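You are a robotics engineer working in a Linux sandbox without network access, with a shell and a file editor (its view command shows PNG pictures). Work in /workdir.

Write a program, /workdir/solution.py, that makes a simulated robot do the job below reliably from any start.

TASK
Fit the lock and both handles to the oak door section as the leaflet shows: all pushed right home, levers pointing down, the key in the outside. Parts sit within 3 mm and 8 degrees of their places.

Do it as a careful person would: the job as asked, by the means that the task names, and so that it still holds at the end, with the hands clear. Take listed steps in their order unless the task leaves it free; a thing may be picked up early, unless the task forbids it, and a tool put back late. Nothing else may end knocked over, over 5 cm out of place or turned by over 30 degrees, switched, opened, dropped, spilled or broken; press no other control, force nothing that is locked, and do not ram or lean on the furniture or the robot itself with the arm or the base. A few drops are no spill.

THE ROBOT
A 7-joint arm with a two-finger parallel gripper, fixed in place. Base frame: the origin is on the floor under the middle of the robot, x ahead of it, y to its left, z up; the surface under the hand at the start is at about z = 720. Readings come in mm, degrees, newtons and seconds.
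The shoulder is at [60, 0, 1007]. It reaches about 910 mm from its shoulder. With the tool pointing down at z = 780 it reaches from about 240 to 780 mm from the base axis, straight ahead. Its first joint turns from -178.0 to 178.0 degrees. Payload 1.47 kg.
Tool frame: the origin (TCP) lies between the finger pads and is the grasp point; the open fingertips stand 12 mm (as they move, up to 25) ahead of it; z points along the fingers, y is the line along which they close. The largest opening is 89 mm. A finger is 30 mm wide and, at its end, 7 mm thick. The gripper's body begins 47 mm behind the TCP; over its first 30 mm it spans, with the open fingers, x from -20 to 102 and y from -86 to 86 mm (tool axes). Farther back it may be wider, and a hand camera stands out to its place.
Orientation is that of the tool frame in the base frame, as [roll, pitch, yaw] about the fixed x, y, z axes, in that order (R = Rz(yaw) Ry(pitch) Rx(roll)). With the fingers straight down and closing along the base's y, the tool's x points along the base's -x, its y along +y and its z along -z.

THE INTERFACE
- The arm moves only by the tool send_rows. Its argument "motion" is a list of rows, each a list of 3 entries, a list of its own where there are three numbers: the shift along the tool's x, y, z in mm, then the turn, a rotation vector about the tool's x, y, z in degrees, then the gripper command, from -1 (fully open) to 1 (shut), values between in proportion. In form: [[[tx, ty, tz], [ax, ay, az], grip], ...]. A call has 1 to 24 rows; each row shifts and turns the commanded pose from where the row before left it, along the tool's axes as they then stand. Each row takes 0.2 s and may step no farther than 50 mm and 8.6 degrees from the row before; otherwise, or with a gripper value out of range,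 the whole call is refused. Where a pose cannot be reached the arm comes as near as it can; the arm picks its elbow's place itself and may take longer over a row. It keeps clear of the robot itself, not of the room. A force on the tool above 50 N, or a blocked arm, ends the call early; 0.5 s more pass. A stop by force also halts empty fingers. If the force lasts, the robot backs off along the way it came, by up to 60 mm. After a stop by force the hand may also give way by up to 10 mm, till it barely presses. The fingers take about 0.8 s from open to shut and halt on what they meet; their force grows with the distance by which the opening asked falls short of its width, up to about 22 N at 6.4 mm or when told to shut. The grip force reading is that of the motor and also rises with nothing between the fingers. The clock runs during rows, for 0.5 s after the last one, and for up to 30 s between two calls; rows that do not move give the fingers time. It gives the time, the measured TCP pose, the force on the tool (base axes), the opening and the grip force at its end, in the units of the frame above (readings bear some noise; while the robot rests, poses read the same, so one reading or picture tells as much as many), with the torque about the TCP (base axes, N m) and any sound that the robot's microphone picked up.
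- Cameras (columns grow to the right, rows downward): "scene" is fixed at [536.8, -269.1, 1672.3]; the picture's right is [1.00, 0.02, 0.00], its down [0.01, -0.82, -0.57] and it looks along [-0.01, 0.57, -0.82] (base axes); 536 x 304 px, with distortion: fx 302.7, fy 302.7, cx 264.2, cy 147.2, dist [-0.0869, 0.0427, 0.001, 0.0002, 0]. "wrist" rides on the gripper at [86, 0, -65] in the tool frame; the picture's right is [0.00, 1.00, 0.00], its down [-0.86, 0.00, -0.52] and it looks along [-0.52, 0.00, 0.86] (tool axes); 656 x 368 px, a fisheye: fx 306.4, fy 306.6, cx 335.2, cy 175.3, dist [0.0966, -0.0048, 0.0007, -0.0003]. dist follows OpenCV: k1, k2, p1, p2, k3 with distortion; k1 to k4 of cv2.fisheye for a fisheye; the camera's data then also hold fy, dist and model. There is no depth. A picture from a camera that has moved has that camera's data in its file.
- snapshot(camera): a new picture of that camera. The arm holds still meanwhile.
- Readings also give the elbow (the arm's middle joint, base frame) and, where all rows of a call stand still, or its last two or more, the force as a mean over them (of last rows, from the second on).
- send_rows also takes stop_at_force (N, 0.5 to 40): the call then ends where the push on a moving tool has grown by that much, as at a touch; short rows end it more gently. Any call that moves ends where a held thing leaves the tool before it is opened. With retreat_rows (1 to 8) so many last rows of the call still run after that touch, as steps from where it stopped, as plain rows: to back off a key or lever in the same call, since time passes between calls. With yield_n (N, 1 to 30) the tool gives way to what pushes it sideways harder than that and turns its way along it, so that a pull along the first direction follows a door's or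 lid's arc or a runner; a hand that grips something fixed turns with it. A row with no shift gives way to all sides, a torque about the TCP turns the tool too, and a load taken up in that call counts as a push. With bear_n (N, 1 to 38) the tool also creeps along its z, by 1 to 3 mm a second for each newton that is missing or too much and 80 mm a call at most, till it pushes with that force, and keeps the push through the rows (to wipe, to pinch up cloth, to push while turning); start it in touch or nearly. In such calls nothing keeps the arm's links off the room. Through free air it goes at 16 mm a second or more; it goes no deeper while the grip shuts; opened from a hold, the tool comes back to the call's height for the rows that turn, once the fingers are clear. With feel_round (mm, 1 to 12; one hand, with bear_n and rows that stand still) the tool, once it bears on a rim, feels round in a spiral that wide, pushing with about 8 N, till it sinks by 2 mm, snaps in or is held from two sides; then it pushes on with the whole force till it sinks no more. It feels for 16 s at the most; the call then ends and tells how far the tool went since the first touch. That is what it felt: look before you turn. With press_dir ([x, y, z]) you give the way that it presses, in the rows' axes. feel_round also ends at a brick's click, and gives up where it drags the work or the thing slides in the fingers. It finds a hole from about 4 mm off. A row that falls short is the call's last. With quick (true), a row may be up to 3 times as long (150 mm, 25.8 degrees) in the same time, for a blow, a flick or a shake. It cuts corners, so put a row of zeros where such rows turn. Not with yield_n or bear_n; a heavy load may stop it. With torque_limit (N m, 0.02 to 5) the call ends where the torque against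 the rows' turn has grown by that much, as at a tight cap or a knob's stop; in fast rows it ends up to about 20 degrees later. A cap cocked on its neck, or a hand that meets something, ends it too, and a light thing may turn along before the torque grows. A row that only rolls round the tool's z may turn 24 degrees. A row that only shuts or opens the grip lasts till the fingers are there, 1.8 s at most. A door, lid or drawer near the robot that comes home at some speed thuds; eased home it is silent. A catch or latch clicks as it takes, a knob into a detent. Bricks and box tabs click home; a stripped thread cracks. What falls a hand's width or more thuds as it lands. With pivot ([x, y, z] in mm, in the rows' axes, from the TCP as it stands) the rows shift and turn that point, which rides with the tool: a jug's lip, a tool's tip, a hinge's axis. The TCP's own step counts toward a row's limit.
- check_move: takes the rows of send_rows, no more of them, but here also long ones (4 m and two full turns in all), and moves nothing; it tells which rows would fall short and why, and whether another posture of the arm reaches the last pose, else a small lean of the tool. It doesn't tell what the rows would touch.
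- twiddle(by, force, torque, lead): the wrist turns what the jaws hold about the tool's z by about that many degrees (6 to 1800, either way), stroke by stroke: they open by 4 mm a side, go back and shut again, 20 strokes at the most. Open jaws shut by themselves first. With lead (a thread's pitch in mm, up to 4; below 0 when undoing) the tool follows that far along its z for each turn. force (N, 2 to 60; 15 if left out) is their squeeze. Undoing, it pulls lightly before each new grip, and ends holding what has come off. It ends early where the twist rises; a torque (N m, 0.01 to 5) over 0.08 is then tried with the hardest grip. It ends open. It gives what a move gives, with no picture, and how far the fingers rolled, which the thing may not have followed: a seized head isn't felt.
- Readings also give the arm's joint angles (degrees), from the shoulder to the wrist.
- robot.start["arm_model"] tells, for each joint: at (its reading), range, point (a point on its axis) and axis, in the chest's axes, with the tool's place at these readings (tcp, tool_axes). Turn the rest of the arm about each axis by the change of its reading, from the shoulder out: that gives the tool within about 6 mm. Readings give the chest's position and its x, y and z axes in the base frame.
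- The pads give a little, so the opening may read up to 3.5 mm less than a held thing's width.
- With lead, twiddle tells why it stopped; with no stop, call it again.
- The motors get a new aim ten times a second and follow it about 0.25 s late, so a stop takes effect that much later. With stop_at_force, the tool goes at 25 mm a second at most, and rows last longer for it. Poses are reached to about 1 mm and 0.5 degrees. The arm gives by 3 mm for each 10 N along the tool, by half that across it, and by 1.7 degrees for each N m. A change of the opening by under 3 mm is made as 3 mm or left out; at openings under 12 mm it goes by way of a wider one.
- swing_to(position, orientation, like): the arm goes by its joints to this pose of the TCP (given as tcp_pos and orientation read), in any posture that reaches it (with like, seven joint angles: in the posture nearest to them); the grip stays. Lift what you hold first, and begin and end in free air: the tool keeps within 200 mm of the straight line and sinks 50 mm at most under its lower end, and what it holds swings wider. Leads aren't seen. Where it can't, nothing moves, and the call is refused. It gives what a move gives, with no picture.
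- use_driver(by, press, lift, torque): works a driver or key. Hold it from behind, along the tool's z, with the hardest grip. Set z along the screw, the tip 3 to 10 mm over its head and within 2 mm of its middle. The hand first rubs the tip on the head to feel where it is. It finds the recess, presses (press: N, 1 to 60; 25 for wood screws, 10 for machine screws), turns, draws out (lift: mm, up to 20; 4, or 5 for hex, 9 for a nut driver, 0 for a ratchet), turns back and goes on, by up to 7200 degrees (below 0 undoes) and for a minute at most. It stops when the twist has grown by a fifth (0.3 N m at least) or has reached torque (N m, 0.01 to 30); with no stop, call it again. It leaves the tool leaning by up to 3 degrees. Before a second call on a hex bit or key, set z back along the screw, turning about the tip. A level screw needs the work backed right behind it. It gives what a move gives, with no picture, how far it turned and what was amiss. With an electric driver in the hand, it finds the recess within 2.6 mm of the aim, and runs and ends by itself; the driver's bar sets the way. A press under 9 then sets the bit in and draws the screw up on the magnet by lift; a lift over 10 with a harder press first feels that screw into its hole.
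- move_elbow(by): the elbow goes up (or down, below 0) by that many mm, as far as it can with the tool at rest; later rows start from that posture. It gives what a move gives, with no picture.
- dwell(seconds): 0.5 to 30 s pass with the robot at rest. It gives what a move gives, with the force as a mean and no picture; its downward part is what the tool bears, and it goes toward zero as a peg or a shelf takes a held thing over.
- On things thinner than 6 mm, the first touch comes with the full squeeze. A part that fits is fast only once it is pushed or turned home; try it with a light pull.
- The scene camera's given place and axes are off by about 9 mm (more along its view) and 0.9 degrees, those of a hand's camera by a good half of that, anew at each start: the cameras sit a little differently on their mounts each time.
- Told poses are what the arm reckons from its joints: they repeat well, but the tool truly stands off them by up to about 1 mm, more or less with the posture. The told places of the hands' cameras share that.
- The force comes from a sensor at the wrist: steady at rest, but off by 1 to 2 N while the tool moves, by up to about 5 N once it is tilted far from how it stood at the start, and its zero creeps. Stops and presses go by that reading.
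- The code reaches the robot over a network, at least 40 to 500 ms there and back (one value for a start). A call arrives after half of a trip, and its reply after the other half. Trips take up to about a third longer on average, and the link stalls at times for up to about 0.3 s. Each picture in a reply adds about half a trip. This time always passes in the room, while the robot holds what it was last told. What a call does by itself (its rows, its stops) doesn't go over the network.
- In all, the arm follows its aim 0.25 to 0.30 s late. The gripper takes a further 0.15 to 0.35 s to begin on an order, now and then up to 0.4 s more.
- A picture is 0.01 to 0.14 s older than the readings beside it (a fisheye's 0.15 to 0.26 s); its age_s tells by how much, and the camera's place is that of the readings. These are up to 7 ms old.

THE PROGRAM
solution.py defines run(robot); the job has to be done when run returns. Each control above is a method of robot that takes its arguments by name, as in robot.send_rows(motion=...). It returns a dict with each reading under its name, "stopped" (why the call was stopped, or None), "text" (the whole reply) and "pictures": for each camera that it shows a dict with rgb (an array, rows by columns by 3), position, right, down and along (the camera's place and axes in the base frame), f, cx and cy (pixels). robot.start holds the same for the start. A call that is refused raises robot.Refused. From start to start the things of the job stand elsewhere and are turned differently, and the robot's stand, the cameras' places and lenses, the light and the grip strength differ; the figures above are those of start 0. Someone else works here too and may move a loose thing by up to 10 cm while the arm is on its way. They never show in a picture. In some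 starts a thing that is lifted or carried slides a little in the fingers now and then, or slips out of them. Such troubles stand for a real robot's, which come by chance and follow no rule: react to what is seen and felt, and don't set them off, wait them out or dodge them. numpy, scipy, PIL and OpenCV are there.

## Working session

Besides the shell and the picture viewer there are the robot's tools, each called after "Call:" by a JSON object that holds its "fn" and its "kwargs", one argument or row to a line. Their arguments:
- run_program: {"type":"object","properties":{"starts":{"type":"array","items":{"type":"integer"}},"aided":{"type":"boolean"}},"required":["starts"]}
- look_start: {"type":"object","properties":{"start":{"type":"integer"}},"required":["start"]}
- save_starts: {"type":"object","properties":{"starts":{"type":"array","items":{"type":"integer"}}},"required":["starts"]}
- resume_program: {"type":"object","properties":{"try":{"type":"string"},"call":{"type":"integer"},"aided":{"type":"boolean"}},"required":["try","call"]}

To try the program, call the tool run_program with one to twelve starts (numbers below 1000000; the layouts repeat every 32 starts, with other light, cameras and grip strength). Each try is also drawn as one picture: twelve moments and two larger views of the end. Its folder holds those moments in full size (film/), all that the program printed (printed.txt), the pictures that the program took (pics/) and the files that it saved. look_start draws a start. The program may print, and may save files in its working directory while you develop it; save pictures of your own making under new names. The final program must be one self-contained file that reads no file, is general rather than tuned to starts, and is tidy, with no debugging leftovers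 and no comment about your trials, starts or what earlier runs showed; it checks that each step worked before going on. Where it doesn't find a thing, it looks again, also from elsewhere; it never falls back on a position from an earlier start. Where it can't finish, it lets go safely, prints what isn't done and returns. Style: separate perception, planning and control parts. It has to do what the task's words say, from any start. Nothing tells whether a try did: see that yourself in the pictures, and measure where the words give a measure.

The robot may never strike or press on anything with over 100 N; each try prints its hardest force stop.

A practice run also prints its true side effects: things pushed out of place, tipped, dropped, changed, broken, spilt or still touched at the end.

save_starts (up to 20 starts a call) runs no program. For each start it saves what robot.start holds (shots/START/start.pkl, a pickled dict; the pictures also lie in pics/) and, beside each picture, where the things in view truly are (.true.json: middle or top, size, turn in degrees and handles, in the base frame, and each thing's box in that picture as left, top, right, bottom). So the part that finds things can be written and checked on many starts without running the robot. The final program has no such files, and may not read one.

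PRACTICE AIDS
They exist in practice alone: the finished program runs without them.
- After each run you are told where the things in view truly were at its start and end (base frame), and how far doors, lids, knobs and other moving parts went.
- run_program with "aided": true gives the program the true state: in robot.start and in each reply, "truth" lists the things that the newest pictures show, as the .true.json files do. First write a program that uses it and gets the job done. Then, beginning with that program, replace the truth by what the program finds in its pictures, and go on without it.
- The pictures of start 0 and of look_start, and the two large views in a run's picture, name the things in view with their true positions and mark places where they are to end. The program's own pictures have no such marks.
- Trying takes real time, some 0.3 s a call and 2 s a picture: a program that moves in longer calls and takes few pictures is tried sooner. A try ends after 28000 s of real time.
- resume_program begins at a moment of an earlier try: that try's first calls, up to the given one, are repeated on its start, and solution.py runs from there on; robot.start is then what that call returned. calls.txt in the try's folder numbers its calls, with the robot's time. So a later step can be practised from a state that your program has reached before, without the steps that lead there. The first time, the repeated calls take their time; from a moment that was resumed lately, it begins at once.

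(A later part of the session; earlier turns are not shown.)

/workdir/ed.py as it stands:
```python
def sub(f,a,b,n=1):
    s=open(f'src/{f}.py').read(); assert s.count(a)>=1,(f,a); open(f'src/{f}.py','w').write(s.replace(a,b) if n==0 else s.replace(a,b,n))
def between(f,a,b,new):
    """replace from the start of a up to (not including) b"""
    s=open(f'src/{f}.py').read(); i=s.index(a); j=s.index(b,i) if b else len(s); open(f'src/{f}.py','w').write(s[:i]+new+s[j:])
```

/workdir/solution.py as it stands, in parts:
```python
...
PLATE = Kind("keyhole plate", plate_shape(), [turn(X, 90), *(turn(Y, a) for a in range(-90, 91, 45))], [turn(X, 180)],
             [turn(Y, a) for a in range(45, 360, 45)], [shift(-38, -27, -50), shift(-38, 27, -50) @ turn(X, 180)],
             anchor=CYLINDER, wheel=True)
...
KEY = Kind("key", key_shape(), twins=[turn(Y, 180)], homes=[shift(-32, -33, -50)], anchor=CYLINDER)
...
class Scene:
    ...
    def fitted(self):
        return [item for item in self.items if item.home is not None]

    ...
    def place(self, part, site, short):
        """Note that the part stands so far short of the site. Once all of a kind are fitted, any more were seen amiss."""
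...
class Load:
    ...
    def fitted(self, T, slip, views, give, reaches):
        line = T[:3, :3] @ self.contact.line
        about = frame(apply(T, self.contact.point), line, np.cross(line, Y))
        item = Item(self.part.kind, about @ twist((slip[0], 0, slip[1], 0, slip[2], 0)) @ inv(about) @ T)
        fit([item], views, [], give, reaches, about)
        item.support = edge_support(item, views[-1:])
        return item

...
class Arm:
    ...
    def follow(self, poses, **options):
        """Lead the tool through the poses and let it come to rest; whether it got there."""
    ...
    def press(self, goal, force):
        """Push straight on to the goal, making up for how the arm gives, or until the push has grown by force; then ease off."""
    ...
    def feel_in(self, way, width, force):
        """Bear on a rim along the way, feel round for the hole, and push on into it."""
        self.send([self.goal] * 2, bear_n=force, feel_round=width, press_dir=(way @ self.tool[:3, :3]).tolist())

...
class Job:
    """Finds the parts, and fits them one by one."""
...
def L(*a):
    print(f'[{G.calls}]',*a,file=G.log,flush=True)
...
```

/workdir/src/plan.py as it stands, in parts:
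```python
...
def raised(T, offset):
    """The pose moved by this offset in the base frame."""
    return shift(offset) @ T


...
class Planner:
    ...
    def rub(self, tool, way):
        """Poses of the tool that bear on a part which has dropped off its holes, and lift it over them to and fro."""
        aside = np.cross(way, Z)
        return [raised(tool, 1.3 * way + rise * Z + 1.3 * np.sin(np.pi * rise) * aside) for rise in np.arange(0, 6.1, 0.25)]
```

```bash
cd /workdir && diff -r bak/src_053 src | head -300; cat x_good.py; cat x_unseat.py; cat build.py
```

```text
diff -r bak/src_053/grips.py src/grips.py
148c148
<             ROSE: Fitting(disc_grips(-4.9), 33, (0, 4), (0, -10, 0), 12.5, 2.75, 24, 19.2),
---
>             ROSE: Fitting(disc_grips(-4.9), 33, (0, 4), (0, -10, 0), 12.5, 2.75, 28, 19.2),
diff -r bak/src_053/job.py src/job.py
6a7
> FAR_OUT = 3.5
7a9
> MOST_REFITS = 2                     # of a part that is stuck on the door
18c20
<         self.nudged, self.troubles = Counter(), (Setback, robot.Refused, ValueError)
---
>         self.nudged, self.refits, self.troubles = Counter(), Counter(), (Setback, robot.Refused, ValueError)
103c105
<             part.home = self.planner.entered(part)
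---
>             part.home = (site := self.planner.entered(part)) and site.home
196,197c198,199
<     def make_room(self, part):
<         """Move the part, or one that is in its way, into the open."""
---
>     def move_aside(self, part):
>         """Move the part, or one that is in its way, into the open; whether there is a grip for that."""
203c205,206
<                 return self.park()
---
>                 self.park()
>                 return True
205,206c208
<         if not self.scene.in_holder(part):
<             self.nudge(part)
---
>         return False
319c321
<         """Push a part that is in the door towards its home, with the fingers."""
---
>         """Push a part that is in the door towards its home, with the fingers; if its pegs stand on the door, rub it into place."""
326a329,331
>             if FITTINGS[part.kind].pegs and (bias @ end - self.arm.tool)[:3, 3] @ way > 9:
>                 self.arm.follow(self.planner.rub(self.arm.tool, way), stop_at_force=16)
>                 self.arm.press(raised(bias @ end, 3 * Z), force)
332,333c337,341
<         """Look at the door from these sides, and push home whatever stands out; whether all is home."""
<         pushes = Counter()
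---
>         """Look at the door from these sides, and push home whatever stands out; whether all is home.
> 
>         A part that stays far out all the while is given up for loose, to be taken off and fitted anew.
>         """
>         pushes, stuck = Counter(), [part for part in self.scene.fitted() if part.kind in REMOVABLE and self.refits[part] < MOST_REFITS]
335a344
>             stuck = [part for part in stuck if self.scene.shortfall(part) > FAR_OUT]
336a346,347
>                 for part in stuck:
>                     part.home, self.refits[part] = None, self.refits[part] + 1
345c356
<         """Move the part once: into the door, or to where it can be taken better."""
---
>         """Move the part once: into the door, off it if it is stuck there, or to where it can be taken better."""
347a359,362
>         if part.kind in REMOVABLE and (site := self.planner.entered(part)):
>             if not self.move_aside(part):
>                 part.home = site.home
>             return
351c366,367
<             self.make_room(part)
---
>             if not self.move_aside(part) and not self.scene.in_holder(part):
>                 self.nudge(part)
diff -r bak/src_053/kinds.py src/kinds.py
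66a67
> REMOVABLE = PLATE, ROSE, KEY                                   # a lever would draw the spindle out with it
diff -r bak/src_053/plan.py src/plan.py
275c275
<         """The shifts by which the part comes free: straight up, and aslant."""
---
>         """The shifts by which the part comes free: straight up, and aslant; or back the way it came, if it hangs on the door."""
278a279,281
>         if (site := self.entered(part)) and site.sideways:
>             back = (site.T - part.T)[:3, 3] - (site.depth + 24) * site.way
>             return [back] if room(back) >= 0 else []
350c353
<         moves, rests, pairs = [], {}, self.pairs(None if held else part, sites, grips, take) if sites and grips else ()
---
>         moves, rests, pairs = [], {}, self.pairs(None if held else part, sites, grips, take) if sites and grips and (held or lifts) else ()
370,371c373,378
<         """The home that the part has begun to go into, or None."""
<         return next((site.home for site in self.homes(part.kind) if np.all(np.less(gap_between(site.T, part.T), (site.depth, 6)))), None)
---
>         """The site in the door that the part has begun to go into, or None."""
>         for site in self.homes(part.kind):
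>             offset, axis = (site.T - part.T)[:3, 3], part.T[:3, :3] @ part.kind.entry
>             if -3 < offset @ site.way < site.depth + 12 and np.linalg.norm(np.cross(offset, site.way)) < 8 and abs(axis @ site.way) > 0.95:
>                 return site
>         return None
509,510c516,517
<     def pushing(self, part, way):
<         """The opening, and the tool's poses over, before and at the end of a push that brings the part home.
---
>     def slope(self, part, run):
>         """How steeply a push of this length has to rise.
512,513c519
<         A lever hangs on the spindle so that it takes that along; if it is to slide farther on, a push that rises lifts it free.
<         The key, which may bind in the cylinder, goes by stages.
---
>         A lever or key droops so that it takes the spindle or cylinder along; if it is to slide farther, the fingers have to lift it.
514a521,528
>         if part.kind is KEY:
>             return self.scene.shortfall(part) / 20
>         if part.kind is not LEVER or self.scene.slack(part) or part in self.scene.fully_on:
>             return 0.0
>         return 0.15 if self.scene.unfitted(LEVER) else min(1.5, 20 / run)
> 
>     def pushing(self, part, way):
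>         """The opening, and the tool's poses over, before and at the end of a push that brings the part home; the key goes by stages."""
523,524c537
<         rise = 0.15 if self.scene.unfitted(LEVER) else min(1.5, 20 / run)
<         course = way + (part.kind is LEVER and not slack and part not in self.scene.fully_on) * rise * Z
---
>         course = way + self.slope(part, run) * Z
526a540,544
> 
>     def rub(self, tool, way):
>         """Poses of the tool that bear on a part which has dropped off its holes, and lift it over them to and fro."""
>         aside = np.cross(way, Z)
>         return [raised(tool, 1.3 * way + rise * Z + 1.3 * np.sin(np.pi * rise) * aside) for rise in np.arange(0, 6.1, 0.25)]
diff -r bak/src_053/scene.py src/scene.py
10a11
> STAYS = 0.29                        # the least mean of both kinds of support for a part that is still in the door
14c15
< GAUGE_LENGTHS = 0, -3, 3, -7, 7, -12, 12, -20, 20
---
> GAUGE_LENGTHS = 0, -3, 3, -7, 7, -12, 12, -20, 20, -29, 29, -38, 38
279c280
<         self.keep(best_of(found), SURE if part.kind.through else PLAIN - 0.05)
---
>         self.keep(best_of(found))
407c408,409
<         rivals = [Item(part.kind, part.T)] + [Item(part.kind, home @ shift(length * entry)) for length in GAUGE_LENGTHS]
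---
>         lengths = [length for length in GAUGE_LENGTHS if length < 10 or part.kind.through]
>         rivals = [Item(part.kind, part.T)] + [Item(part.kind, home @ shift(length * entry)) for length in lengths]
413c415,417
<         part.T, part.support = home @ shift((apply(inv(home), best.T[:3, 3]) @ entry) * entry), best.support
---
>         part.support = best.support
>         if best.support > FAINT:
>             part.T = home @ shift((apply(inv(home), best.T[:3, 3]) @ entry) * entry)
423c427,428
<                 if part.support < FAINT and part.kind not in (LOCK, CYLINDER, SPINDLE) and self.shows(part, pictures, 0.3):
---
>                 in_view = part.kind in (LEVER, *REMOVABLE) and self.shows(part, pictures, 0.3)
>                 if in_view and (part.support + support(part, pictures, self.items)) / 2 < STAYS:
425c430
<                 else:
---
>                 elif part.support > FAINT:

_asm=Job.assemble
def _forced(job):
    L('make_good',job.make_good((-1,1))); return True
Job.assemble=_forced
wrapm(Arm,'feel_in',lambda arm,*a:arm.tool,lambda r,b,t,arm,*a:L('  feel_in moved',(arm.tool-b)[:3,3]@G.job.scene.door.T[:3,:3]))
wrapm(Planner,'rub',None,lambda r,b,t,*a:L('  rub'))

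_asm=Job.assemble
def _forced(job):
    job.scene.unseat([i for i in job.scene.fitted() if i.kind is ROSE and i.home==1]); return _asm(job)
Job.assemble=_forced
import sys,pickle,base64,zlib
# build.py final | build.py dev [stop=N] [run=DIR call=N]
MODS='geo shape models cam fit kinds scene kin grips plan arm job'.split()
src='\n\n'.join(open(f'src/{m}.py').read().rstrip('\n')+'\n' for m in MODS)
kw=dict(a.split('=') for a in sys.argv[2:])
if sys.argv[1]=='dev':
    res=None
    if 'run' in kw:
        D=pickle.load(open(f"runs/{kw['run']}/dev.pkl",'rb')); R=dict(D['states'][int(kw['call'])],start=D['start'])
        R['bench']=R['bench'].round(1)
        res=base64.b64encode(zlib.compress(pickle.dumps(R))).decode()
    src+=f"\nRESUME={res!r}\nSTOP={kw.get('stop')}\nCAP={kw.get('cap',3600)}\n"+open('src/debug.py').read()
    if 'extra' in kw: src+=open(kw['extra']).read()
open('solution.py','w').write(src)
```

```bash
cd /workdir && ls runs | tail -12; ls runs/057*; grep -rn "feel_in" runs/057*/*.py 2>/dev/null | head; tail -40 runs/057*/printed.txt
```

```text
053_start132
053_start144
053_start145
053_start147
053_start154
053_start155
053_start159
054_start100
055_start130
056_start130
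057_start130
058_start130
calls.txt
dev.pkl
film
film.png
log.txt
pics
printed.txt
solution.py
2142:    def feel_in(self, way, width, force):
2440:                self.arm.feel_in(site.way, 2, 10)
2490:                self.arm.feel_in(way, 6, 10)
2728:wrapm(Arm,'feel_in',lambda arm,*a:arm.tool,lambda r,b,t,arm,*a:L('  feel_in moved',(arm.tool-b)[:3,3]@G.job.scene.door.T[:3,:3]))
All parts are fitted and home.
```

```bash
cd /workdir && sed -n 1,544p src/plan.py
```

```text
# =============================================================================
# Planning: free paths, views, and how to move a part
# =============================================================================

ARM_RADIUS = 58.0
APPROACH = 60.0                     # length of the straight way to and from a grip
LEAST_GAP = 0.9
LONGEST_SWING = 50.0                # degrees, of any joint but the last
REGRIP_COST = 3.0
KEY_STAGE = 6.0                     # the cylinder may go along by so much and still bear its plate
OVERHANG = 6.0                      # of a part's leading end, when it is to touch the door's top


def raised(T, offset):
    """The pose moved by this offset in the base frame."""
    return shift(offset) @ T


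def steepness(poses):
    """The angles between the tool's z and straight down."""
    return np.degrees(np.arccos(np.clip(-poses[..., 2, 2], -1, 1)))


def in_steps(A, B, length, angle):
    """Poses from A, left out, to B in even steps that are no larger than these."""
    count = max(1, int(np.ceil(np.max(np.divide(gap_between(A, B), (length, angle))))))
    return [blend(A, B, k / count) for k in range(1, count + 1)]


def runs_to_ends(poses):
    """For each pose of a path, how far it is along the path from the start and from the end."""
    run = np.cumsum([0] + [np.dot(gap_between(A, B), (1, 1.5)) for A, B in zip(poses, poses[1:])])
    return run, run[-1] - run


def refined(poses, least):
    """The path in steps that shrink to this length towards its ends."""
    room = np.minimum(*runs_to_ends(poses))
    steps = least + 0.3 * np.minimum(room[:-1], room[1:])
    return poses[:1] + [T for A, B, step in zip(poses, poses[1:], steps) for T in in_steps(A, B, step, step / 1.5)]


def nudged(T, way, sideways, upwards, roll):
    """The pose moved across the way, and rolled about it."""
    about = frame(T[:3, 3], Z if abs(way[2]) < 0.7 else T[:3, 1], way)
    return about @ twist((upwards, sideways, 0, 0, 0, roll)) @ inv(about) @ T


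class Leg:
    """A piece of a way: tool poses to follow and, if the arm may swing there instead, the posture at its end."""

    def __init__(self, poses, posture=None):
        self.poses, self.posture = poses, posture


class Site:
    """A place for a part on a base, if any, reached straight along way; it meets something from depth short of it on."""

    def __init__(self, local, base=None, way=-Z, depth=0.0, cost=0.0, home=None):
        self.local, self.base, self.way, self.depth, self.cost, self.home = local, base, way, depth, cost, home

    @property
    def T(self):
        return self.local if self.base is None else self.base.T @ self.local

    @property
    def sideways(self):
        return abs(self.way[2]) < 0.7


class Stance:
    """The tool's pose where it takes or leaves a part, and the way by which the open hand comes or goes.

    A part that is taken comes free by the shift lift; one that is left is still short of its site by short.
    """

    def __init__(self, tool, away, opening, cost):
        self.tool, self.away, self.opening, self.cost, self.lift, self.short = tool, away, opening, cost, None, 0.0


class Move:
    """A part taken with a grip and left at a site, or just anywhere if that is None."""

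    def __init__(self, grip, take, site, leave, cost):
        self.grip, self.take, self.site, self.leave, self.cost = grip, take, site, leave, cost


class Planner:
    """Finds ways for the arm among the things of the scene."""

    def __init__(self, kinematics, mount, scene):
        self.kinematics, self.mount, self.scene = kinematics, mount, scene
        column = Shape().prism(arc((0, 0), 80, count=13)[:-1], -270, 80).prism(arc((0, 0), 175, count=13)[:-1], -400, -264)
        self.body = Thing(column, shift(kinematics.shoulder))

    def obstacles(self, *left_out):
        """All things but these, and the room where a part that was lost up at the door may have stayed."""
        ghosts = [item for item in self.scene.lost if self.scene.at_door(item) and item.centre[2] > self.scene.height + 100]
        return [*self.scene.without(*left_out), *self.scene.walls, *ghosts]

    def postures(self, poses, near=None):
        """Postures for the poses, and whether the arm takes them with ease."""
        q, reached = self.kinematics.inverse(np.array(poses), near)
        return q, reached & (q[:, 1] > -32) & (np.abs(q[:, 2]) < 60) & (q[:, 5] > 12) & (np.abs(q[:, 6]) < 170)

    def gap(self, tool, opening, obstacles, limit, load=None):
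        """The least gap, up to limit, from the obstacles and the bench to the hand and its load."""
        hand = Thing(hand_shape(round(opening)), tool)
        for thing in [hand] if load is None else [hand, Thing(load[0], tool @ load[1])]:
            limit = min(limit, apply(thing.T, thing.shape.outline)[:, 2].min() - self.scene.height)
            for obstacle in (*obstacles, self.body):
                limit = thing.clearance(obstacle, limit) if limit > -1 else limit
        return limit

    def arm_gap(self, q, obstacles, limit):
        """The least gap, up to limit, from the obstacles and the bench to the forearm in these postures."""
        joints = self.kinematics.forward(q)[1].swapaxes(0, 1)
        axis = np.r_[np.linspace(joints[3], joints[5], 9), np.linspace(joints[5], joints[6], 3)].reshape(-1, 3)
        gaps = [obstacle.distance(axis, ARM_RADIUS + limit + 1) for obstacle in obstacles]
        return min(limit, min([axis[:, 2].min() - self.scene.height, *gaps]) - ARM_RADIUS)

    def arm_is_free(self, poses, obstacles):
        q, reached = self.postures(poses)
        return reached.all() and self.arm_gap(q, obstacles, 0) >= 0

    # ---- paths ----

    def route(self, start, posture, goal, opening, obstacles, load=None):
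        """Legs that lead freely from start, in this posture, to the goal; None if there are none."""
        def room(poses):
            q, reached = self.kinematics.inverse(np.array(poses))
            return [self.arm_gap(q[k], obstacles, self.gap(T, opening, obstacles, 30, load)) if reached[k] else -9 for k, T in enumerate(poses)]

        end, reached = self.postures([goal])
        ways = itertools.tee(self.ways_up(start, goal, room)) if reached[0] else ()
        for caution, (rise, descent) in ((caution, pair) for caution, pairs in zip((1, 0.25), ways) for pair in pairs):
            tops, descent = np.array([rise[-1], descent[-1]]), descent[::-1]
            (first, last), reached = self.kinematics.inverse(tops, np.r_[[posture], end], tuck=(0, 0.3))
            if (reached[0] or gap_between(start, tops[0])[0] < 1) and (self.postures(tops[1:])[1][0] if caution == 1 else reached[1]):
                sweep = np.linspace(first, last, int(np.abs(last - first).max() / 4) + 2)
                poses = [*rise, *self.kinematics.forward(sweep)[0][1:-1], *descent]
                if self.is_free(poses, sweep, opening, obstacles, load, caution):
                    if load is None and len(sweep) > 5:
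                        return self.legs(rise, sweep, descent, 10 * caution ** 0.5)
                    return [Leg(refined(poses, 10 * caution ** 0.5)[1:])]
        return None

    def legs(self, rise, sweep, descent, step):
        """A way up, across and down as legs; the sweep is cut into swings so short that they hardly bulge."""
        across = [*self.kinematics.forward(sweep)[0][:-1], descent[0]]
        pieces = np.array_split(np.arange(1, len(sweep)), int(np.abs(sweep[-1] - sweep[0])[:6].max() / LONGEST_SWING) + 1)
        up, down = ([Leg(refined(poses, step)[1:])] if gap_between(poses[0], poses[-1])[0] > 1 else [] for poses in (rise, descent))
        return [*up, *(Leg([across[k] for k in piece], sweep[piece[-1]]) for piece in pieces), *down]

    def ways_up(self, start, goal, room):
        """Yield pairs of ways up from the start and the goal: straight, nearer to the robot, and to where there is most room.

        They lean evenly over their whole rise, or, the last ones, step aside early.
        """
        def inward(T, pull):
            outward = (T[:3, 3] - self.kinematics.shoulder) * (1, 1, 0)
            return -np.clip(np.linalg.norm(outward) - 420, 0, pull) * unit(outward)

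        def roomiest(T, early):
            shares = np.array([0.05, 0.1, 0.2, 0.35, 0.5, 0.7])
            return max((0 * Z, *(70 * level(angle) for angle in range(0, 360, 45))), key=lambda lean: min(
                room([raised(T, min(1, (10 if early else 1) * share) * lean + 200 * share * Z) for share in shares]) - 25 * shares))

        def way_up(T, lean, early, height):
            rise = max(0, height - T[2, 3])
            corners = [T, *[raised(T, lean + min(20, rise) * Z)][:early], raised(T, lean + rise * Z)]
            return [T, *(P for A, B in zip(corners, corners[1:]) for P in in_steps(A, B, 25, 6))]

        for pull, early in ((0, False), (70, False), (160, False), (None, False), (None, True)):
            leans = [roomiest(T, early) if pull is None else inward(T, pull) for T in (start, goal)]
            for height in self.scene.height + np.array([0, 130, 200, 270, 340, 420])[int(gap_between(start, goal)[0] > 100):]:
                yield [way_up(T, lean, early, height) for T, lean in zip((start, goal), leans)]

    def is_free(self, poses, sweep, opening, obstacles, load, caution):
        """Whether a path keeps clear of everything, the more so the farther it is from its ends."""
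        q, reached = self.kinematics.inverse(np.array(poses))
        reached[0] = True
        if self.arm_gap(np.r_[q[reached], sweep], obstacles, 4) < self.arm_gap(np.r_[q[[0, -1]], sweep[:1]], obstacles, 6) - 2:
            return False
        poses = refined(poses, 4)
        needs = np.clip(0.15 * caution * np.minimum(*runs_to_ends(poses)) - 1, -0.5, 20 * caution ** 0.5)
        order = np.argsort(np.arange(len(poses)) * 0.618 % 1)
        return all(self.gap(poses[k], opening, obstacles, needs[k], load) >= needs[k] for k in order)

    # ---- views ----

    def viewpoint(self, target, side, slant, distance):
        """The tool's pose from which the camera sees the target just clear of the fingers.

        The camera stands towards the heading side from the target, slant degrees off the vertical.
        """
        sight = self.mount.T[:3, :3] @ apply(turn(X, 8), Z)
        T = frame((0, 0, 0), level(side), -Z) @ turn(Y, np.degrees(np.arctan2(-sight[0], sight[2])) - slant)
        return raised(T, target - apply(T, self.mount.T[:3, 3] + distance * sight))

    def views(self, target, options, least_gap=25):
        """Of the options (side, slant, distance), in their order, the tool poses that are reached and free."""
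        poses, obstacles = [self.viewpoint(target, *option) for option in options], self.obstacles()
        for T, q, reached in zip(poses, *self.postures(poses)):
            if reached and self.arm_gap(q, obstacles, self.gap(T, FULL_OPENING, obstacles, least_gap)) >= least_gap:
                yield T

    def one_view_each(self, wishes):
        """For each (target, side, slant, distance) the view asked for, or one much like it."""
        changes = sorted(itertools.product((0, -20, 20), (0, -9, 9, -18, 18)), key=lambda change: np.abs(change) @ (1, 2.1))
        for target, side, slant, distance in wishes:
            yield from itertools.islice(self.views(target, [(side + a, slant + b, distance + 1.5 * abs(b)) for a, b in changes]), 1)

    def door_searches(self):
        """Rounds of views from high over the bench, each with the spots at which the door may stand."""
        base = self.kinematics.shoulder * (1, 1, 0) + BENCH_HEIGHT * Z
        spots = spots_round(base, 700)
        for sides in ((55, 25, -5), (-35, 10, 40, 80), (110, -65)):
            yield self.one_view_each((base + 500 * level(side), side, 2, 500) for side in sides), spots[cdist(spots, [base])[:, 0] > 300]

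    def bench_views(self, round_number):
        """Three rows of views along the bench, the last one of what stands behind the door; they differ from round to round."""
        ahead, stagger = heading(self.scene.foot[:3, 0]), (0, 50, -50)[round_number % 3]
        rows = [(-70, y, 0, 14, 405) for y in (-340, -120, 120, 340)] + [(150, y, 0, -14, 405) for y in (340, 120, -120, -340)]
        rows += [(300, y, 120, -28, 400) for y in (-220, 150) if round_number == 0]
        return self.one_view_each((apply(self.scene.foot, (x - abs(stagger), y + stagger, z)), ahead - stagger / 2, slant, distance)
                                  for x, y, z, slant, distance in rows)

    def door_views(self, sides):
        """Two close views of each of these sides of the door."""
        ahead = heading(self.scene.door.T[:3, 0])
        return self.one_view_each((apply(self.scene.door.T, (x, 30 * side, -50)), ahead + side * swing, slant, distance)
                                  for side in sides for x, swing, slant, distance in ((-10, 115, 32, 235), (10, 62, 50, 215)))

    def wide_views(self, centre):
        ahead = heading(centre - self.kinematics.shoulder)
        return self.one_view_each((centre, ahead + swing, slant, 390) for swing, slant in ((-70, 18), (0, -10), (70, 18)))

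    def views_round(self, item, count):
        """Tool poses for close looks at the item from different sides."""
        options = itertools.product(range(0, 360, 30), (-25, -5, 15, 35), (200, 270))
        points, others = apply(item.T, item.shape.points), self.scene.without(item)
        poses = list(self.views(item.centre, list(options), 35))
        eyes = np.array([apply(T, self.mount.T[:3, 3]) for T in poses]).reshape(-1, 3)
        shown = np.array([1 - np.any([other.hides(eye, points) for other in others], 0).mean() for eye in eyes])
        worth, chosen = 3 * shown - np.linalg.norm(eyes - item.centre, axis=1) / 200 - steepness(np.reshape(poses, (-1, 4, 4))) / 100, []
        for _ in range(min(count, len(poses))):
            spread = cdist(unit(eyes - item.centre), unit(eyes[chosen] - item.centre)).min(1, initial=0.9)
            chosen.append(np.argmax(worth + 2 * spread))
        return sorted((poses[k] for k in chosen), key=lambda T: wrap(heading(T[:, 0]) - heading(item.centre)))

    # ---- moving parts ----

    def stance(self, tool, part, width, openings, obstacles):
        """The best way for the open hand to or from a part that it holds with the tool at this pose."""
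        def room(T, opening, limit):
            return Thing(hand_shape(round(opening)), T).clearance(part, self.gap(T, opening, obstacles, limit)) if limit > LEAST_GAP else 0

        tight, best = self.gap(tool, width, obstacles, 4), None
        aways = [(-tool[:3, 2], 0), (Z, 0.05), *((tool[:3, :3] @ unit(lean - 4.5 * Z), 0.6) for lean in (X, -X, Y, -Y))]
        for opening in np.minimum(openings, FULL_OPENING):
            near = room(tool, opening, tight)
            for away, cost in aways if near > LEAST_GAP else ():
                poses, gap = [raised(tool, length * away) for length in (0, 8, 20, 38, APPROACH)], near
< truncated lines 265-330 >
..., site, grip) for all that the arm reaches, the cheapest first; the part is None if it is held."""
        costs = self.grip_costs(part, grips)
        grips, costs = list(itertools.compress(grips, np.isfinite(costs))), costs[np.isfinite(costs)]
        tools, widths = np.reshape([grip.tool for grip in grips], (-1, 4, 4)), np.array([grip.width for grip in grips])
        ends = np.array([site.T @ tools for site in sites])
        costs = np.array([costs + site.cost + self.strain(poses, widths) for site, poses in zip(sites, ends)])
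        costs[np.einsum("sgij,j,si->sg", ends[..., :3, :3], self.mount.T[:3, 3], [site.way for site in sites]) > 20] = np.inf
        order = np.transpose(np.unravel_index(np.argsort(costs, None)[:np.isfinite(costs).sum()], costs.shape))
        possible, known = np.ones(len(grips), bool), np.full(len(grips), part is None)
        while len(order := order[possible[order[:, 1]]]):
            new = np.unique(order[:100, 1][~known[order[:100, 1]]])
            if len(new):
                possible[new], known[new] = self.postures(part.T @ tools[new])[1], True
                continue
            batch, order = order[:100], order[100:]
            for s, k in batch[self.postures(ends[batch[:, 0], batch[:, 1]])[1]]:
                possible[k] = part is None or take(grips[k]) is not None
                yield costs[s, k], sites[s], grips[k] if possible[k] else None

    def best_move(self, part, sites, grips, obstacles, held, rivals, onward=lambda site: 0):
        """The cheapest of the first few ways to bring the part to one of the sites; onward tells the cost from a site on."""
        lifts = [] if held else self.lifts(part, obstacles)
        take = lru_cache(None)(lambda grip: None if held else self.taking(part, grip, lifts, obstacles))
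        moves, rests, pairs = [], {}, self.pairs(None if held else part, sites, grips, take) if sites and grips and (held or lifts) else ()
        for cost, site, grip in itertools.islice(pairs, 2500 if rivals == 1 else 12000):
            if len(moves) >= rivals or len(rests) > 24:
                break
            if grip and np.isfinite(rests.get(site, 0)):
                leave = self.leaving(part.kind, grip, site, obstacles)
                if leave and site not in rests:
                    rests[site] = onward(site)
                if leave and np.isfinite(rests[site]):
                    moves.append(Move(grip, take(grip), site, leave, cost + leave.cost + rests[site] + (0 if held else take(grip).cost)))
        return min(moves, key=lambda move: move.cost, default=None)

    def homes(self, kind):
        """The sites in the door that still lack a part of this kind."""
        door, taken = self.scene.door, [item.home for item in self.scene.of(kind)]
        return [Site(home @ twin, door, sign * (door.T @ home)[:3, :3] @ kind.entry, FITTINGS[kind].depth, home=k)
                for k, home in enumerate(self.scene.homes(kind)) if k not in taken
                for twin in kind.twins for sign in (1, -1)[:1 + kind.through]]

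    def entered(self, part):
        """The site in the door that the part has begun to go into, or None."""
        for site in self.homes(part.kind):
            offset, axis = (site.T - part.T)[:3, 3], part.T[:3, :3] @ part.kind.entry
            if -3 < offset @ site.way < site.depth + 12 and np.linalg.norm(np.cross(offset, site.way)) < 8 and abs(axis @ site.way) > 0.95:
                return site
        return None

    def vacant(self, part, sites):
        others = [other for other in self.scene.without(part) if other.kind in PARTS + LEAFLETS and other.home is None]
        return [site for site in sites if all(Thing(part.shape, site.T).clearance(other, 6) >= 6 for other in others)]

    def bench_sites(self, part, attitudes):
        """Sites at free spots of the bench; the later spots and attitudes count for less."""
        return self.vacant(part, [Site(shift(spot) @ T, cost=0.1 * n + 0.3 * (k // 2))
                                  for n, spot in enumerate(self.scene.free_spots(part, 3))
                                  for k, attitude in enumerate(attitudes) for T in resting(part.shape, [attitude], 30)])

    def stations(self, part):
        """Sites where the part can be set down to be taken anew, this time as it has to be held."""
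        kind, sites = part.kind, []
        if kind.wheel:
            lying, standing = kind.attitudes[:kind is PLATE], [turn(Y, facets * FACET) for facets in (0, -1, 1, -2, 2)]
            return self.bench_sites(part, [attitude @ twin for attitude in (*lying, *standing) for twin in kind.twins])
        if kind not in (LOCK, LEVER):
            return self.open_sites(part)
        for board in self.scene.of(*BOARDS):
            sites += [Site(T, board, depth=58 if kind is LEVER else 28) for T in board.kind.holders.get(kind, ())]
        if kind is LOCK and not self.scene.fitted():
            sites += [Site(shift(0, 0, 6.5) @ turn(Z, a) @ turn(X, b) @ shift(0, 0, 35), self.scene.door, cost=1.0)
                      for a in (0, 180) for b in (-90, 90)]
        return self.vacant(part, sites)

    def open_sites(self, part):
        """Sites where the part would lie much as it does now, but with room all round. A plate is laid flat, lest it roll off."""
        steady = part.kind.attitudes[:1] if part.kind is PLATE else part.kind.attitudes
        attitudes = {tuple(T[2].round(2) + 0): T for T in (attitude @ twin for attitude in steady for twin in part.kind.twins)}
        return self.bench_sites(part, sorted(attitudes.values(), key=lambda T: -T[2, :3] @ part.T[2, :3])[:2])

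    def next_move(self, part, grip=None, stops=2, at=None):
        """The part's next move on its way into the door, with so many stops at most; None if there is none.

        grip is the one in which it is held by now; at is a pose for a rough plan from there.
        """
        held, start, obstacles = grip is not None, part if at is None else Item(part.kind, at), self.obstacles(part)
        grips, rough = [grip] if held else self.grips(start), at is not None
        move = self.best_move(start, self.vacant(part, self.homes(part.kind)), [grip for grip in grips if grip.exact], obstacles, held, 1 if rough else 30)
        for later, sites in enumerate((self.stations, self.open_sites)[:stops]):
            def onward(site):
                rest = self.next_move(part, None, later, site.T)
                return np.inf if rest is None else rest.cost + REGRIP_COST

            if move is None or move.cost > (2 * later + 1) * (REGRIP_COST + 2):
                detour = self.best_move(start, sites(part), grips, obstacles, held, 1 if rough else (8, 2)[later], onward)
                move = min(filter(None, (move, detour)), key=lambda move: move.cost, default=None)
        return move

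    def carry_on(self, part, grip, move):
        """The move as planned, with the grip as it has turned out; failing that, a new one."""
        obstacles = self.obstacles(part)
        return self.best_move(part, [move.site], [grip], obstacles, True, 1) or self.next_move(part, grip)

    def clearing(self, part, way=0 * Z):
        """A move that merely takes the part, once shifted this way, with any grip that serves; None if there is none."""
        grips, obstacles, part = self.grips(part), self.obstacles(part), Item(part.kind, raised(part.T, way))
        costs, lifts = self.grip_costs(part, grips), self.lifts(part, obstacles)
        order = np.argsort(costs)[:np.isfinite(costs).sum()]
        for k in order[self.postures([part.T @ grips[k].tool for k in order])[1]] if len(order) else ():
            if take := self.taking(part, grips[k], lifts, obstacles):
                return Move(grips[k], take, None, None, costs[k])
        return None

    def parking(self, part, grip, in_doubt):
        """A move that leaves the held part where it stands or lies securely, or None."""
        sites = self.open_sites(part) + ([] if in_doubt else self.stations(part))
        return self.best_move(part, sites, [grip], self.obstacles(part), True, 8)

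    def ways_out(self, part):
        """Level shifts by which the part can slide to where it has more room; first those after which it can be taken."""
        obstacles, outline, middle = self.obstacles(part), apply(part.T, part.shape.outline[::3]), part.centre
        walls = np.concatenate([apply(other.T, other.shape.outline) for other in obstacles])
        walls = walls[walls[:, 2] > outline[:, 2].min() + 3]
        least = min(part.clearance(other, 0) for other in obstacles) - 1

        def worth(way):
            gaps = cdist((outline + way)[:, :2], walls[:, :2]) - 0.15 * (walls[:, 2] - middle[2]).clip(0)
            room = min(gaps.min(), 30) + min(self.scene.inland(middle + way) - 80, 0)
            return room - 0.1 * np.linalg.norm(way) - 0.3 * max(0, abs(np.linalg.norm((middle + way)[:2]) - 530) - 170)

        ways = sorted((length * level(angle) for length in (25, 45, 80, 120) for angle in range(0, 360, 20)), key=worth, reverse=True)
        farthest = max(720, np.linalg.norm(middle[:2]))
        free = (way for way in ways if np.linalg.norm((middle + way)[:2]) < farthest
                and all(Thing(part.shape, raised(part.T, share * way + Z)).clearance(other, 0) >= least
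                        for share in (0.1, 0.25, 0.5, 0.75, 1) for other in obstacles))
        return sorted(itertools.islice(free, 20), key=lambda way: self.clearing(part, way) is None)

    def nudges(self, part, ways, on_top):
        """Yield (tool pose, shift) for pushing the part one of these ways with the shut fingers, or for dragging it by its top."""
        obstacles, spheres = self.obstacles(part), part.shape.spheres
        middle = apply(part.T, spheres[np.argmax(spheres[:, 3]), :3]) * (1, 1, 0)
        outline, headings = apply(part.T, part.shape.outline), []
        leans = [-Z, *(lean * level(heading(middle) + angle) - Z for lean in (0.3, 0.7) for angle in range(0, 360, 45))]
        for way in ways:
            ahead, aside = unit(way), np.cross(Z, unit(way))
            if any(ahead @ earlier > 0.8 for earlier in headings):
                continue
            lane = outline[np.abs((outline - middle) @ aside) < PAD_HALF]
            rear, low, top = ((lane - middle) @ ahead).min(), lane[:, 2].min(), lane[:, 2].max()
            tips = ([middle + offset + top * Z for offset in (0 * Z, 7 * ahead, 7 * aside, -7 * aside)] if on_top else
                    [middle + (rear - back) * ahead + height * Z for height in np.linspace(low + 2, top - 4, 3) for back in (10, 18)])
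            starts = [frame(tip - fingertip(0) * unit(lean), x, lean) for tip in tips for lean in leans for x in (aside, -aside, ahead, -ahead)]
            starts, shove = [raised(T, (PAD_HALF * abs(T[2, 0]) + 7.5 * abs(T[2, 1])) * Z) for T in starts], way + 8 * (not on_top) * ahead
            for T in itertools.compress(starts, self.postures(starts)[1] & self.postures([raised(T, shove) for T in starts])[1]):
                poses = [raised(T, offset) for offset in (0 * Z, shove / 2, shove, 25 * Z, APPROACH * Z, shove + APPROACH * Z)]
                if (all(self.gap(P, 0, obstacles, 1) >= 1 for P in poses) and self.arm_is_free(poses[::2], obstacles)
                        and (on_top or all(Thing(hand_shape(0), P).clearance(part, 1) >= 1 for P in (T, poses[3])))):
                    headings.append(ahead)
                    yield T, shove
                    break

    def over_free_spots(self, part, held, opening):
        """Poses of the tool that hold the part a little over free spots of the bench, first those from which it has the least to fall."""
        def lowest(T):
            return apply(T @ held, part.shape.outline)[:, 2].min()

        leans = [turn(X, 180) @ turn(Y, angle) for angle in (0, -20, 20, -40, 40, -60, 60)]
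        leans = [T for T in leans if apply(T, hand_shape(round(opening + 12)).outline)[:, 2].min() > lowest(T) + 3] or leans[:1]
        leans.sort(key=lambda T: apply(T @ held, part.shape.centre)[2] - lowest(T) + steepness(T) / 6)
        for lean, spot, swing in itertools.product(leans, self.scene.free_spots(part, 3), (0, 60, -60, 120, -120)):
            T = turn(Z, heading(spot) + swing) @ lean
            T = raised(T, spot - np.r_[apply(T @ held, part.shape.centre)[:2], lowest(T)])
            if self.arm_is_free([T], self.obstacles(part)):
                yield raised(T, APPROACH * Z)

    def soundings(self, kind, site):
        """Poses of the part with its leading end, or each peg in turn, on the door's top; with each, the point that touches."""
        fitting, door = FITTINGS[kind], self.scene.door.T
        up, across = door[:3, 2], np.cross(site.way, door[:3, 2])
        for side in (-1, 1) if fitting.pegs else (0,):
            foot = side * fitting.pegs * across - OVERHANG / 2 * site.way
            point = apply(inv(site.T), site.T[:3, 3] + fitting.front * site.way - fitting.sole * up + foot)
            T = nudged(site.T, site.way, 0, 0, 8 * side)
            yield raised(T, door[:3, 3] + (OVERHANG - 22) * site.way + foot - apply(T, point)), point

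    def slope(self, part, run):
        """How steeply a push of this length has to rise.

        A lever or key droops so that it takes the spindle or cylinder along; if it is to slide farther, the fingers have to lift it.
        """
        if part.kind is KEY:
            return self.scene.shortfall(part) / 20
        if part.kind is not LEVER or self.scene.slack(part) or part in self.scene.fully_on:
            return 0.0
        return 0.15 if self.scene.unfitted(LEVER) else min(1.5, 20 / run)

    def pushing(self, part, way):
        """The opening, and the tool's poses over, before and at the end of a push that brings the part home; the key goes by stages."""
        fitting, home = FITTINGS[part.kind], self.scene.home_of(part)
        slack = max(0, self.scene.shortfall(part) - KEY_STAGE) if part.kind is KEY else self.scene.slack(part)
        back = apply(home, fitting.back * (1, np.sign(way @ home[:3, 1]) if part.kind.through else 1, 1))
        tip, run = fingertip(fitting.straddle), max((home - part.T)[:3, 3] @ way, 0) + (4 if part.kind is LEVER else 8)
        if part.kind is LOCK:
            end = frame(back + tip * Z, home[:3, 0] + home[:3, 1], -Z)
        else:
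            end = frame(back - PAD_HALF * way + (tip - 5) * Z, -way, -Z)
        course = way + self.slope(part, run) * Z
        start, beyond = raised(end, -run * course), 0 if slack or part.kind.through or part.kind is KEY else 3
        return fitting.straddle, raised(start, 45 * Z), start, raised(end, (beyond - slack) * course)

    def rub(self, tool, way):
        """Poses of the tool that bear on a part which has dropped off its holes, and lift it over them to and fro."""
        aside = np.cross(way, Z)
        return [raised(tool, 1.3 * way + rise * Z + 1.3 * np.sin(np.pi * rise) * aside) for rise in np.arange(0, 6.1, 0.25)]
```

```bash
cd /workdir && sed -n 2480,2496p runs/057_start130/solution.py; cat runs/057_start130/log.txt | tail -50
```

```text
    def push(self, part, way, force):
        """Push a part that is in the door towards its home, with the fingers; pegs that have left their holes feel for them."""
        opening, above, start, end = self.planner.pushing(part, way)
        self.arm.open_to(opening)
        self.go_to(above)
        picture = self.arm.picture()
        bias = picture.tool.copy() @ inv(self.scene.register(picture, self.scene.door))
        if self.arm.slide(bias @ start, 4, TOUCH):
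            self.arm.press(bias @ end, force)
            if FITTINGS[part.kind].pegs and (bias @ end - self.arm.tool)[:3, 3] @ way > 9:
                self.arm.feel_in(way, 6, 10)
            part.T = self.scene.home_of(part)
            self.arm.slide(bias @ raised(end, -10 * way), 5)
        self.arm.slide(raised(self.arm.tool, APPROACH * Z), 15)

    def make_good(self, sides):
        """Look at the door from these sides, and push home whatever stands out; whether all is home.
[1053]  push rose 10
[1057]   reg [-0.3  0.3  0.4]
[1059]   slide stop 16.6 short F [0.  2.1 0.6]
[1060]   press 10 moved [-0.3 -7.4  0.6] left [ -0.4 -16.4  -0.5]
[1061]   feel_in moved [ 8.6 -4.7 12.2]
[1063]    stop: row 4: the held thing left the tool; the commanded pose is now the measured one F [-1.1 -0.2 -0.5] []
[1063]   slide stop 25.9 short F [-0.9  0.6 -0.5]
[1073]   reg [ 0.2 -0.2 -0.1]
[1073]   reg [ 0.1  0.  -0.2]
[1073]   reg [0.3 0.5 0.8]
[1073]   reg [ 0.4 -0.3 -0.1]
[1073]  inspect 4 keyhol0 0.62 -2.0(-1.7) keyhol1 0.66 -0.4(-0.1) cylind0 0.65 0.0(0.3) lock0 0.72 -0.3(0.6) lever0 0.56 -2.0(1.2) lever1 0.49 -15.5(-11.9) rose1 0.51 -9.8(-8.5) rose0 0.52 -0.7(-0.3) PROUD ['keyhole plate', 'lever', 'lever', 'rose'] LOST [] 3s
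[1073]  push keyhole plate 10
[1080]   reg [ 0.2 -0.5  0.2]
[1083]   slide stop 6.4 short F [-1.1 -0.8  0.6]
[1084]   press 10 moved [-0.1  9.7  0.7] left [-0.2  3.2 -0.6]
[1086]  push lever 16
[1090]   reg [0.1 0.2 0.1]
[1096]   press 16 moved [-0.2  5.6 15.8] left [ 0.1  2.8 -1.6]
[1098]  push lever 16
[1102]   reg [0.6 0.1 0.2]
[1110]   press 16 moved [ -2.  -19.4  26.5] left [ 1.8 -2.9 -2.9]
[1112]  push rose 16
[1116]   reg [ 0.1 -0.   0.3]
[1122]   slide stop 15.1 short F [-0.6  3.1 -0.3]
[1123]   press 16 moved [  0.2 -17.    0.4] left [-0.1 -3.3 -0.4]
[1135]   reg [ 0.2 -0.1 -0.2]
[1135]   reg [-0.3  0.3 -0.1]
[1135]   reg [0.3 0.5 0.7]
[1135]   reg [ 0.8 -0.2  0.1]
[1135]  inspect 4 keyhol0 0.63 -0.4(-0.3) keyhol1 0.65 -0.3(-0.1) cylind0 0.64 -0.1(0.3) lock0 0.72 -0.3(0.6) lever0 0.55 -9.9(-5.8) lever1 0.60 -0.2(0.8) rose1 0.62 0.1(-0.1) rose0 0.64 0.4(0.4) PROUD ['lever'] LOST [] 3s
[1135]  push lever 25
[1142]   reg [ 0.1 -0.1  0.1]
[1149]   press 25 moved [-1.3 14.  27.9] left [ 0.7  2.6 -3.2]
[1160]   reg [ 0.6 -0.1  0. ]
[1160]   reg [ 0.6  0.  -0.2]
[1160]   reg [-0.1  0.1  0.5]
[1160]   reg [ 0.  -0.6 -0.2]
[1160]  inspect 4 keyhol0 0.63 -0.4(-0.3) keyhol1 0.66 -0.4(-0.1) cylind0 0.67 -0.1(0.3) lock0 0.71 -0.2(0.6) lever0 0.57 -0.3(1.2) lever1 0.61 -4.5(-3.4) rose1 0.65 0.1(-0.1) rose0 0.66 0.5(0.4) PROUD ['lever'] LOST [] 3s
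[1160]  push lever 25
[1162]   reg [ 0.1 -0.1  0.4]
[1168]   press 25 moved [-2.2 -8.8 19.9] left [ 1.9 -2.8 -2.6]
[1179]   reg [-0.1  0.3 -0.1]
[1179]   reg [ 0.   0.  -0.1]
[1179]   reg [-0.2  0.4  0.7]
[1179]   reg [ 0.8 -0.5 -0. ]
[1179]  inspect 4 keyhol0 0.62 -0.4(-0.3) keyhol1 0.66 -0.4(-0.1) cylind0 0.64 -0.1(0.3) lock0 0.70 -0.2(0.6) lever0 0.59 -1.3(0.5) lever1 0.58 -0.2(0.8) rose1 0.63 0.1(0.7) rose0 0.63 0.7(0.4) PROUD [] LOST [] 3s
[1179] make_good True
[1179]  route None 0s q [ 82.2  53.7  -5.2  36.  -16.8 108.3 -51.5]
[1179] END clock 2344 cpu 21 wall 534
```

```bash
cd /workdir && python3 - <<'E'
from ed import *
sub('job','''        """Push a part that is in the door towards its home, with the fingers; if its pegs stand on the door, rub it into place."""''','''        """Push a part that is in the door towards its home, with the fingers; pegs that have left their holes feel for them."""''')
sub('job','''                self.arm.follow(self.planner.rub(self.arm.tool, way), stop_at_force=16)
                self.arm.press(raised(bias @ end, 3 * Z), force)
''','''                self.arm.feel_in(way, 6, 10)
''')
s=open('src/plan.py').read(); i=s.index('\n    def rub('); open('src/plan.py','w').write(s[:i])
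E
tail -5 src/plan.py; cp -r src bak/src_058
cat > x_refit.py <<'E'

_asm=Job.assemble
def _forced(job):
    ok=_asm(job); L('first',ok)
    for i in job.scene.fitted():
        if i.kind is KEY or (i.kind is PLATE and i.home==1): i.home=None
    return _asm(job)
Job.assemble=_forced
E
grep -n "^\[7[0-4]" runs/053_start100/log.txt | cut -c1-220 | head -40; head -30 runs/054_start100/log.txt | cut -c1-220
python3 build.py dev cap=1500 run=053_start100 call=725 extra=x_refit.py; python3 -c "import ast;ast.parse(open('solution.py').read())"
```

```text
        else:
            end = frame(back - PAD_HALF * way + (tip - 5) * Z, -way, -Z)
        course = way + self.slope(part, run) * Z
        start, beyond = raised(end, -run * course), 0 if slack or part.kind.through or part.kind is KEY else 3
        return fitting.straddle, raised(start, 45 * Z), start, raised(end, (beyond - slack) * course)
23:[70]   lead 14.0 -> 14.3 F [-0.4  0.1 -4. ] off [-0.9  0.   0.9]
24:[74]  push lock 10
296:[701]   touch 1.5 0.30 
297:[705]  push lever 10
298:[709]   reg [-0.9  0.2  0.4]
299:[712]   press 10 moved [ 0.6 -4.3 -0.1] left [-0.4  0.  -0. ]
300:[725]   reg [-0.4  0.2 -0.3]
301:[725]   reg [ 0.  -0.7  0. ]
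302:[725]   reg [-1.1 -1.  -0.6]
303:[725]   reg [-0.   0.  -0.1]
304:[725]  inspect 4 lever0 0.52 -1.0(2.2) keyhol0 0.54 -0.2(1.8) cylind0 0.63 0.0(1.7) keyhol1 0.55 -0.7(-2.2) lock0 0.66 -0.0(0.2) lever1 0.49 -0.6(-0.9) rose1 0.59 0.5(-1.7) rose0 0.55 0.5(2.1) PROUD [] LOST [] 2s
305:[725] == key at [ -63. -286.   27.] clock 1226 cpu 126 wall 1710
306:[733]  review 3 cylind 0.65 d2.5/0 key 0.67 d0.3/1 0s
307:[733]  plan HOME0 c1.1 take 0/-51 0.3 leave 0/-88 0.8 sh9 1s
308:[737]  confirm True [-0.4  0.4 -0.1 -0.   0.  -0.2] err [-0.4 -1.4 -0.1]
309:[739]  confirm True [-0.1 -0.1 -0.2  0.   0.   0. ] err [-0.4 -1.5 -0.4]
310:[741]  confirm True [ 0.1  0.3 -0.  -0.   0.  -0.1] err [-0.6 -1.3 -0.4]
311:[744]  held 0.47 w25.2 [-0.5  0.2 -0.1 -0.1 -0.   0.2] err [-1.7 -0.4 -0.4]  
312:[746]  held 0.51 w25.2 [-0.1  0.2 -0.2 -0.1 -0.   0.1] err [-1.8 -0.1 -0.5]  
313:[746]  picked F [-0.2  0.5 -0.9]
314:[746]  carry HOME0 c0.8 take - leave 0/-88 0.8 sh9
315:[748]  held 0.53 w24.8 [-0.  0. -0.  0. -0.  0.] err [ 0.2 -0.5 -0.3]  
[725] == key at [ -63. -286.   27.] clock 0 cpu 3 wall 0
[733]  review 3 cylind 0.62 d2.4/0 key 0.68 d0.8/0 0s
[733]  plan HOME0 c1.1 take 0/-52 0.3 leave 0/-88 0.8 sh9 1s
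[737]  confirm True [ 0.  -0.7 -0.3  0.   0.   0.2] err [ 0.4 -1.6  0.4]
[739]  confirm True [-0.4  0.3 -0.3 -0.  -0.   0. ] err [-0.  -1.8  0. ]
[741]  confirm True [ 0.1  0.5 -0.2 -0.1 -0.  -0. ] err [-0.4 -1.4 -0.2]
[744]  held 0.45 w24.8 [-0.4  0.6 -0.  -0.1 -0.   0.1] err [-0.8 -1.  -0.1]  
[746]  held 0.50 w24.8 [-0.1  0.3 -0.2 -0.1 -0.  -0. ] err [-1.4 -0.4 -0. ]  
[746]  picked F [-0.1  1.1 -0.6]
[746]  carry HOME0 c0.8 take - leave 0/-88 0.8 sh9
[748]  held 0.53 w24.8 [-0.   0.1 -0.1 -0.  -0.   0. ] err [-0.2 -0.2 -1.1]  
[756]   touch 0.6 3.30 
[760]  held 0.51 w24.8 [ 0.  -0.1  0.1  0.  -0.  -0. ] err [-0.9 -0.5 -0.6]  
[760]   reg [ 0.3 -0.5  0.2]
[760]   anchor [ 0.4  0.1 -0. ]
[760]   aim [0.1 0.6 0. ] [ 0.1  0.  -0. ]
[762]  held 0.47 w24.8 [-0.  -0.1  0.  -0.  -0.  -0. ] err [-0.6 -0.9  0. ]  
[762]   reg [0.5 0.  0.2]
[762]   anchor [0.3 0.1 0. ]
[762]   aim [-0.2  0.1  0.1] [ 0.1  0.1 -0. ]
[765]   lead 9.0 -> 9.0 F [ 0.2  0.5 -0.9] off [-0.2  0.1  0.1]
[769]   touch 1.5 1.50 
[784]   reg [-0.8  0.3 -0.3]
[784]   reg [ 0.4 -0.7 -0.4]
[784]   reg [-1.3 -0.3  0. ]
[784]   reg [-0.6 -0.9  1.1]
[784]  inspect 4 lever0 0.53 -1.1(2.2) keyhol0 0.51 -0.5(1.1) cylind0 0.62 0.1(1.7) key0 0.66 -10.5(-8.4) keyhol1 0.55 -1.0(-2.2) lock0 0.66 -0.0(0.2) lever1 0.48 -0.6(-0.2) rose1 0.55 0.3(-1.7) rose0 0.57 0.6(2.1) PROUD
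[784]  push key 10
[790]   reg [ 0.6 -0.4 -0.1]
[793]   press 10 moved [-0.6 13.4  7.3] left [0.1 0.3 0.1]
```

Call:
{"fn": "resume_program", "kwargs": {
  "try": "053_start100",
  "call": 725,
  "aided": true
}}

```text
start 100: the program ran to its end; ended at 1502 s after 171 calls; force stops 0; side effects: lockset plate out is still touched; picture: runs/059_start100/film.png
truly, at the start (base frame, mm): sash lock middle [256.0, 720.0, 772.0], turned -26.0 degrees; square spindle middle [686.0, 311.0, 747.0], turned -34.0 degrees; lock cylinder middle [652.0, 243.0, 751.0], turned -34.0 degrees; lever rose middle [228.0, 533.0, 754.0], turned 17.0 degrees; keyhole plate middle [337.0, 669.0, 754.0], turned -26.0 degrees; steel lever middle [353.0, 557.0, 735.0], turned -36.0 degrees; lever rose middle [575.0, 360.0, 754.0], turned 39.0 degrees; keyhole plate middle [571.0, 274.0, 754.0], turned -34.0 degrees; steel lever middle [486.0, 180.0, 791.0], turned -34.0 degrees; door key middle [600.0, 188.0, 747.0], turned -34.0 degrees
truly, at the end (base frame, mm): sash lock middle [442.0, 435.0, 879.0], turned -45.0 degrees; lock cylinder middle [415.0, 408.0, 860.0], turned -46.0 degrees; lever rose middle [482.0, 446.0, 860.0], turned -45.0 degrees; keyhole plate middle [308.0, 466.0, 745.0], turned 120.0 degrees; keyhole plate middle [434.0, 389.0, 859.0], turned -45.0 degrees; steel lever middle [510.0, 417.0, 806.0], turned -46.0 degrees; door key middle [444.0, 389.0, 858.0], turned -46.0 degrees; cylinder board middle [597.0, 232.0, 752.0], turned -34.0 degrees; leaflet middle [785.0, 455.0, 853.0], turned -45.0 degrees; lock board middle [288.0, 671.0, 752.0], turned -26.0 degrees
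truly, parts that move: brown sample box lid flap turns from 90 (shut) to 0 (open) degrees: 0 at the start, 0 to 0 on the way, 0 at the end
Not fitted: keyhole plate, key.
AP or time.process_time()>1300) and not G.capped: G.capped=1; L('CAP'); raise Cap()
                                                                                         ^^^^^^^^^^^
<run_path>.Cap
```

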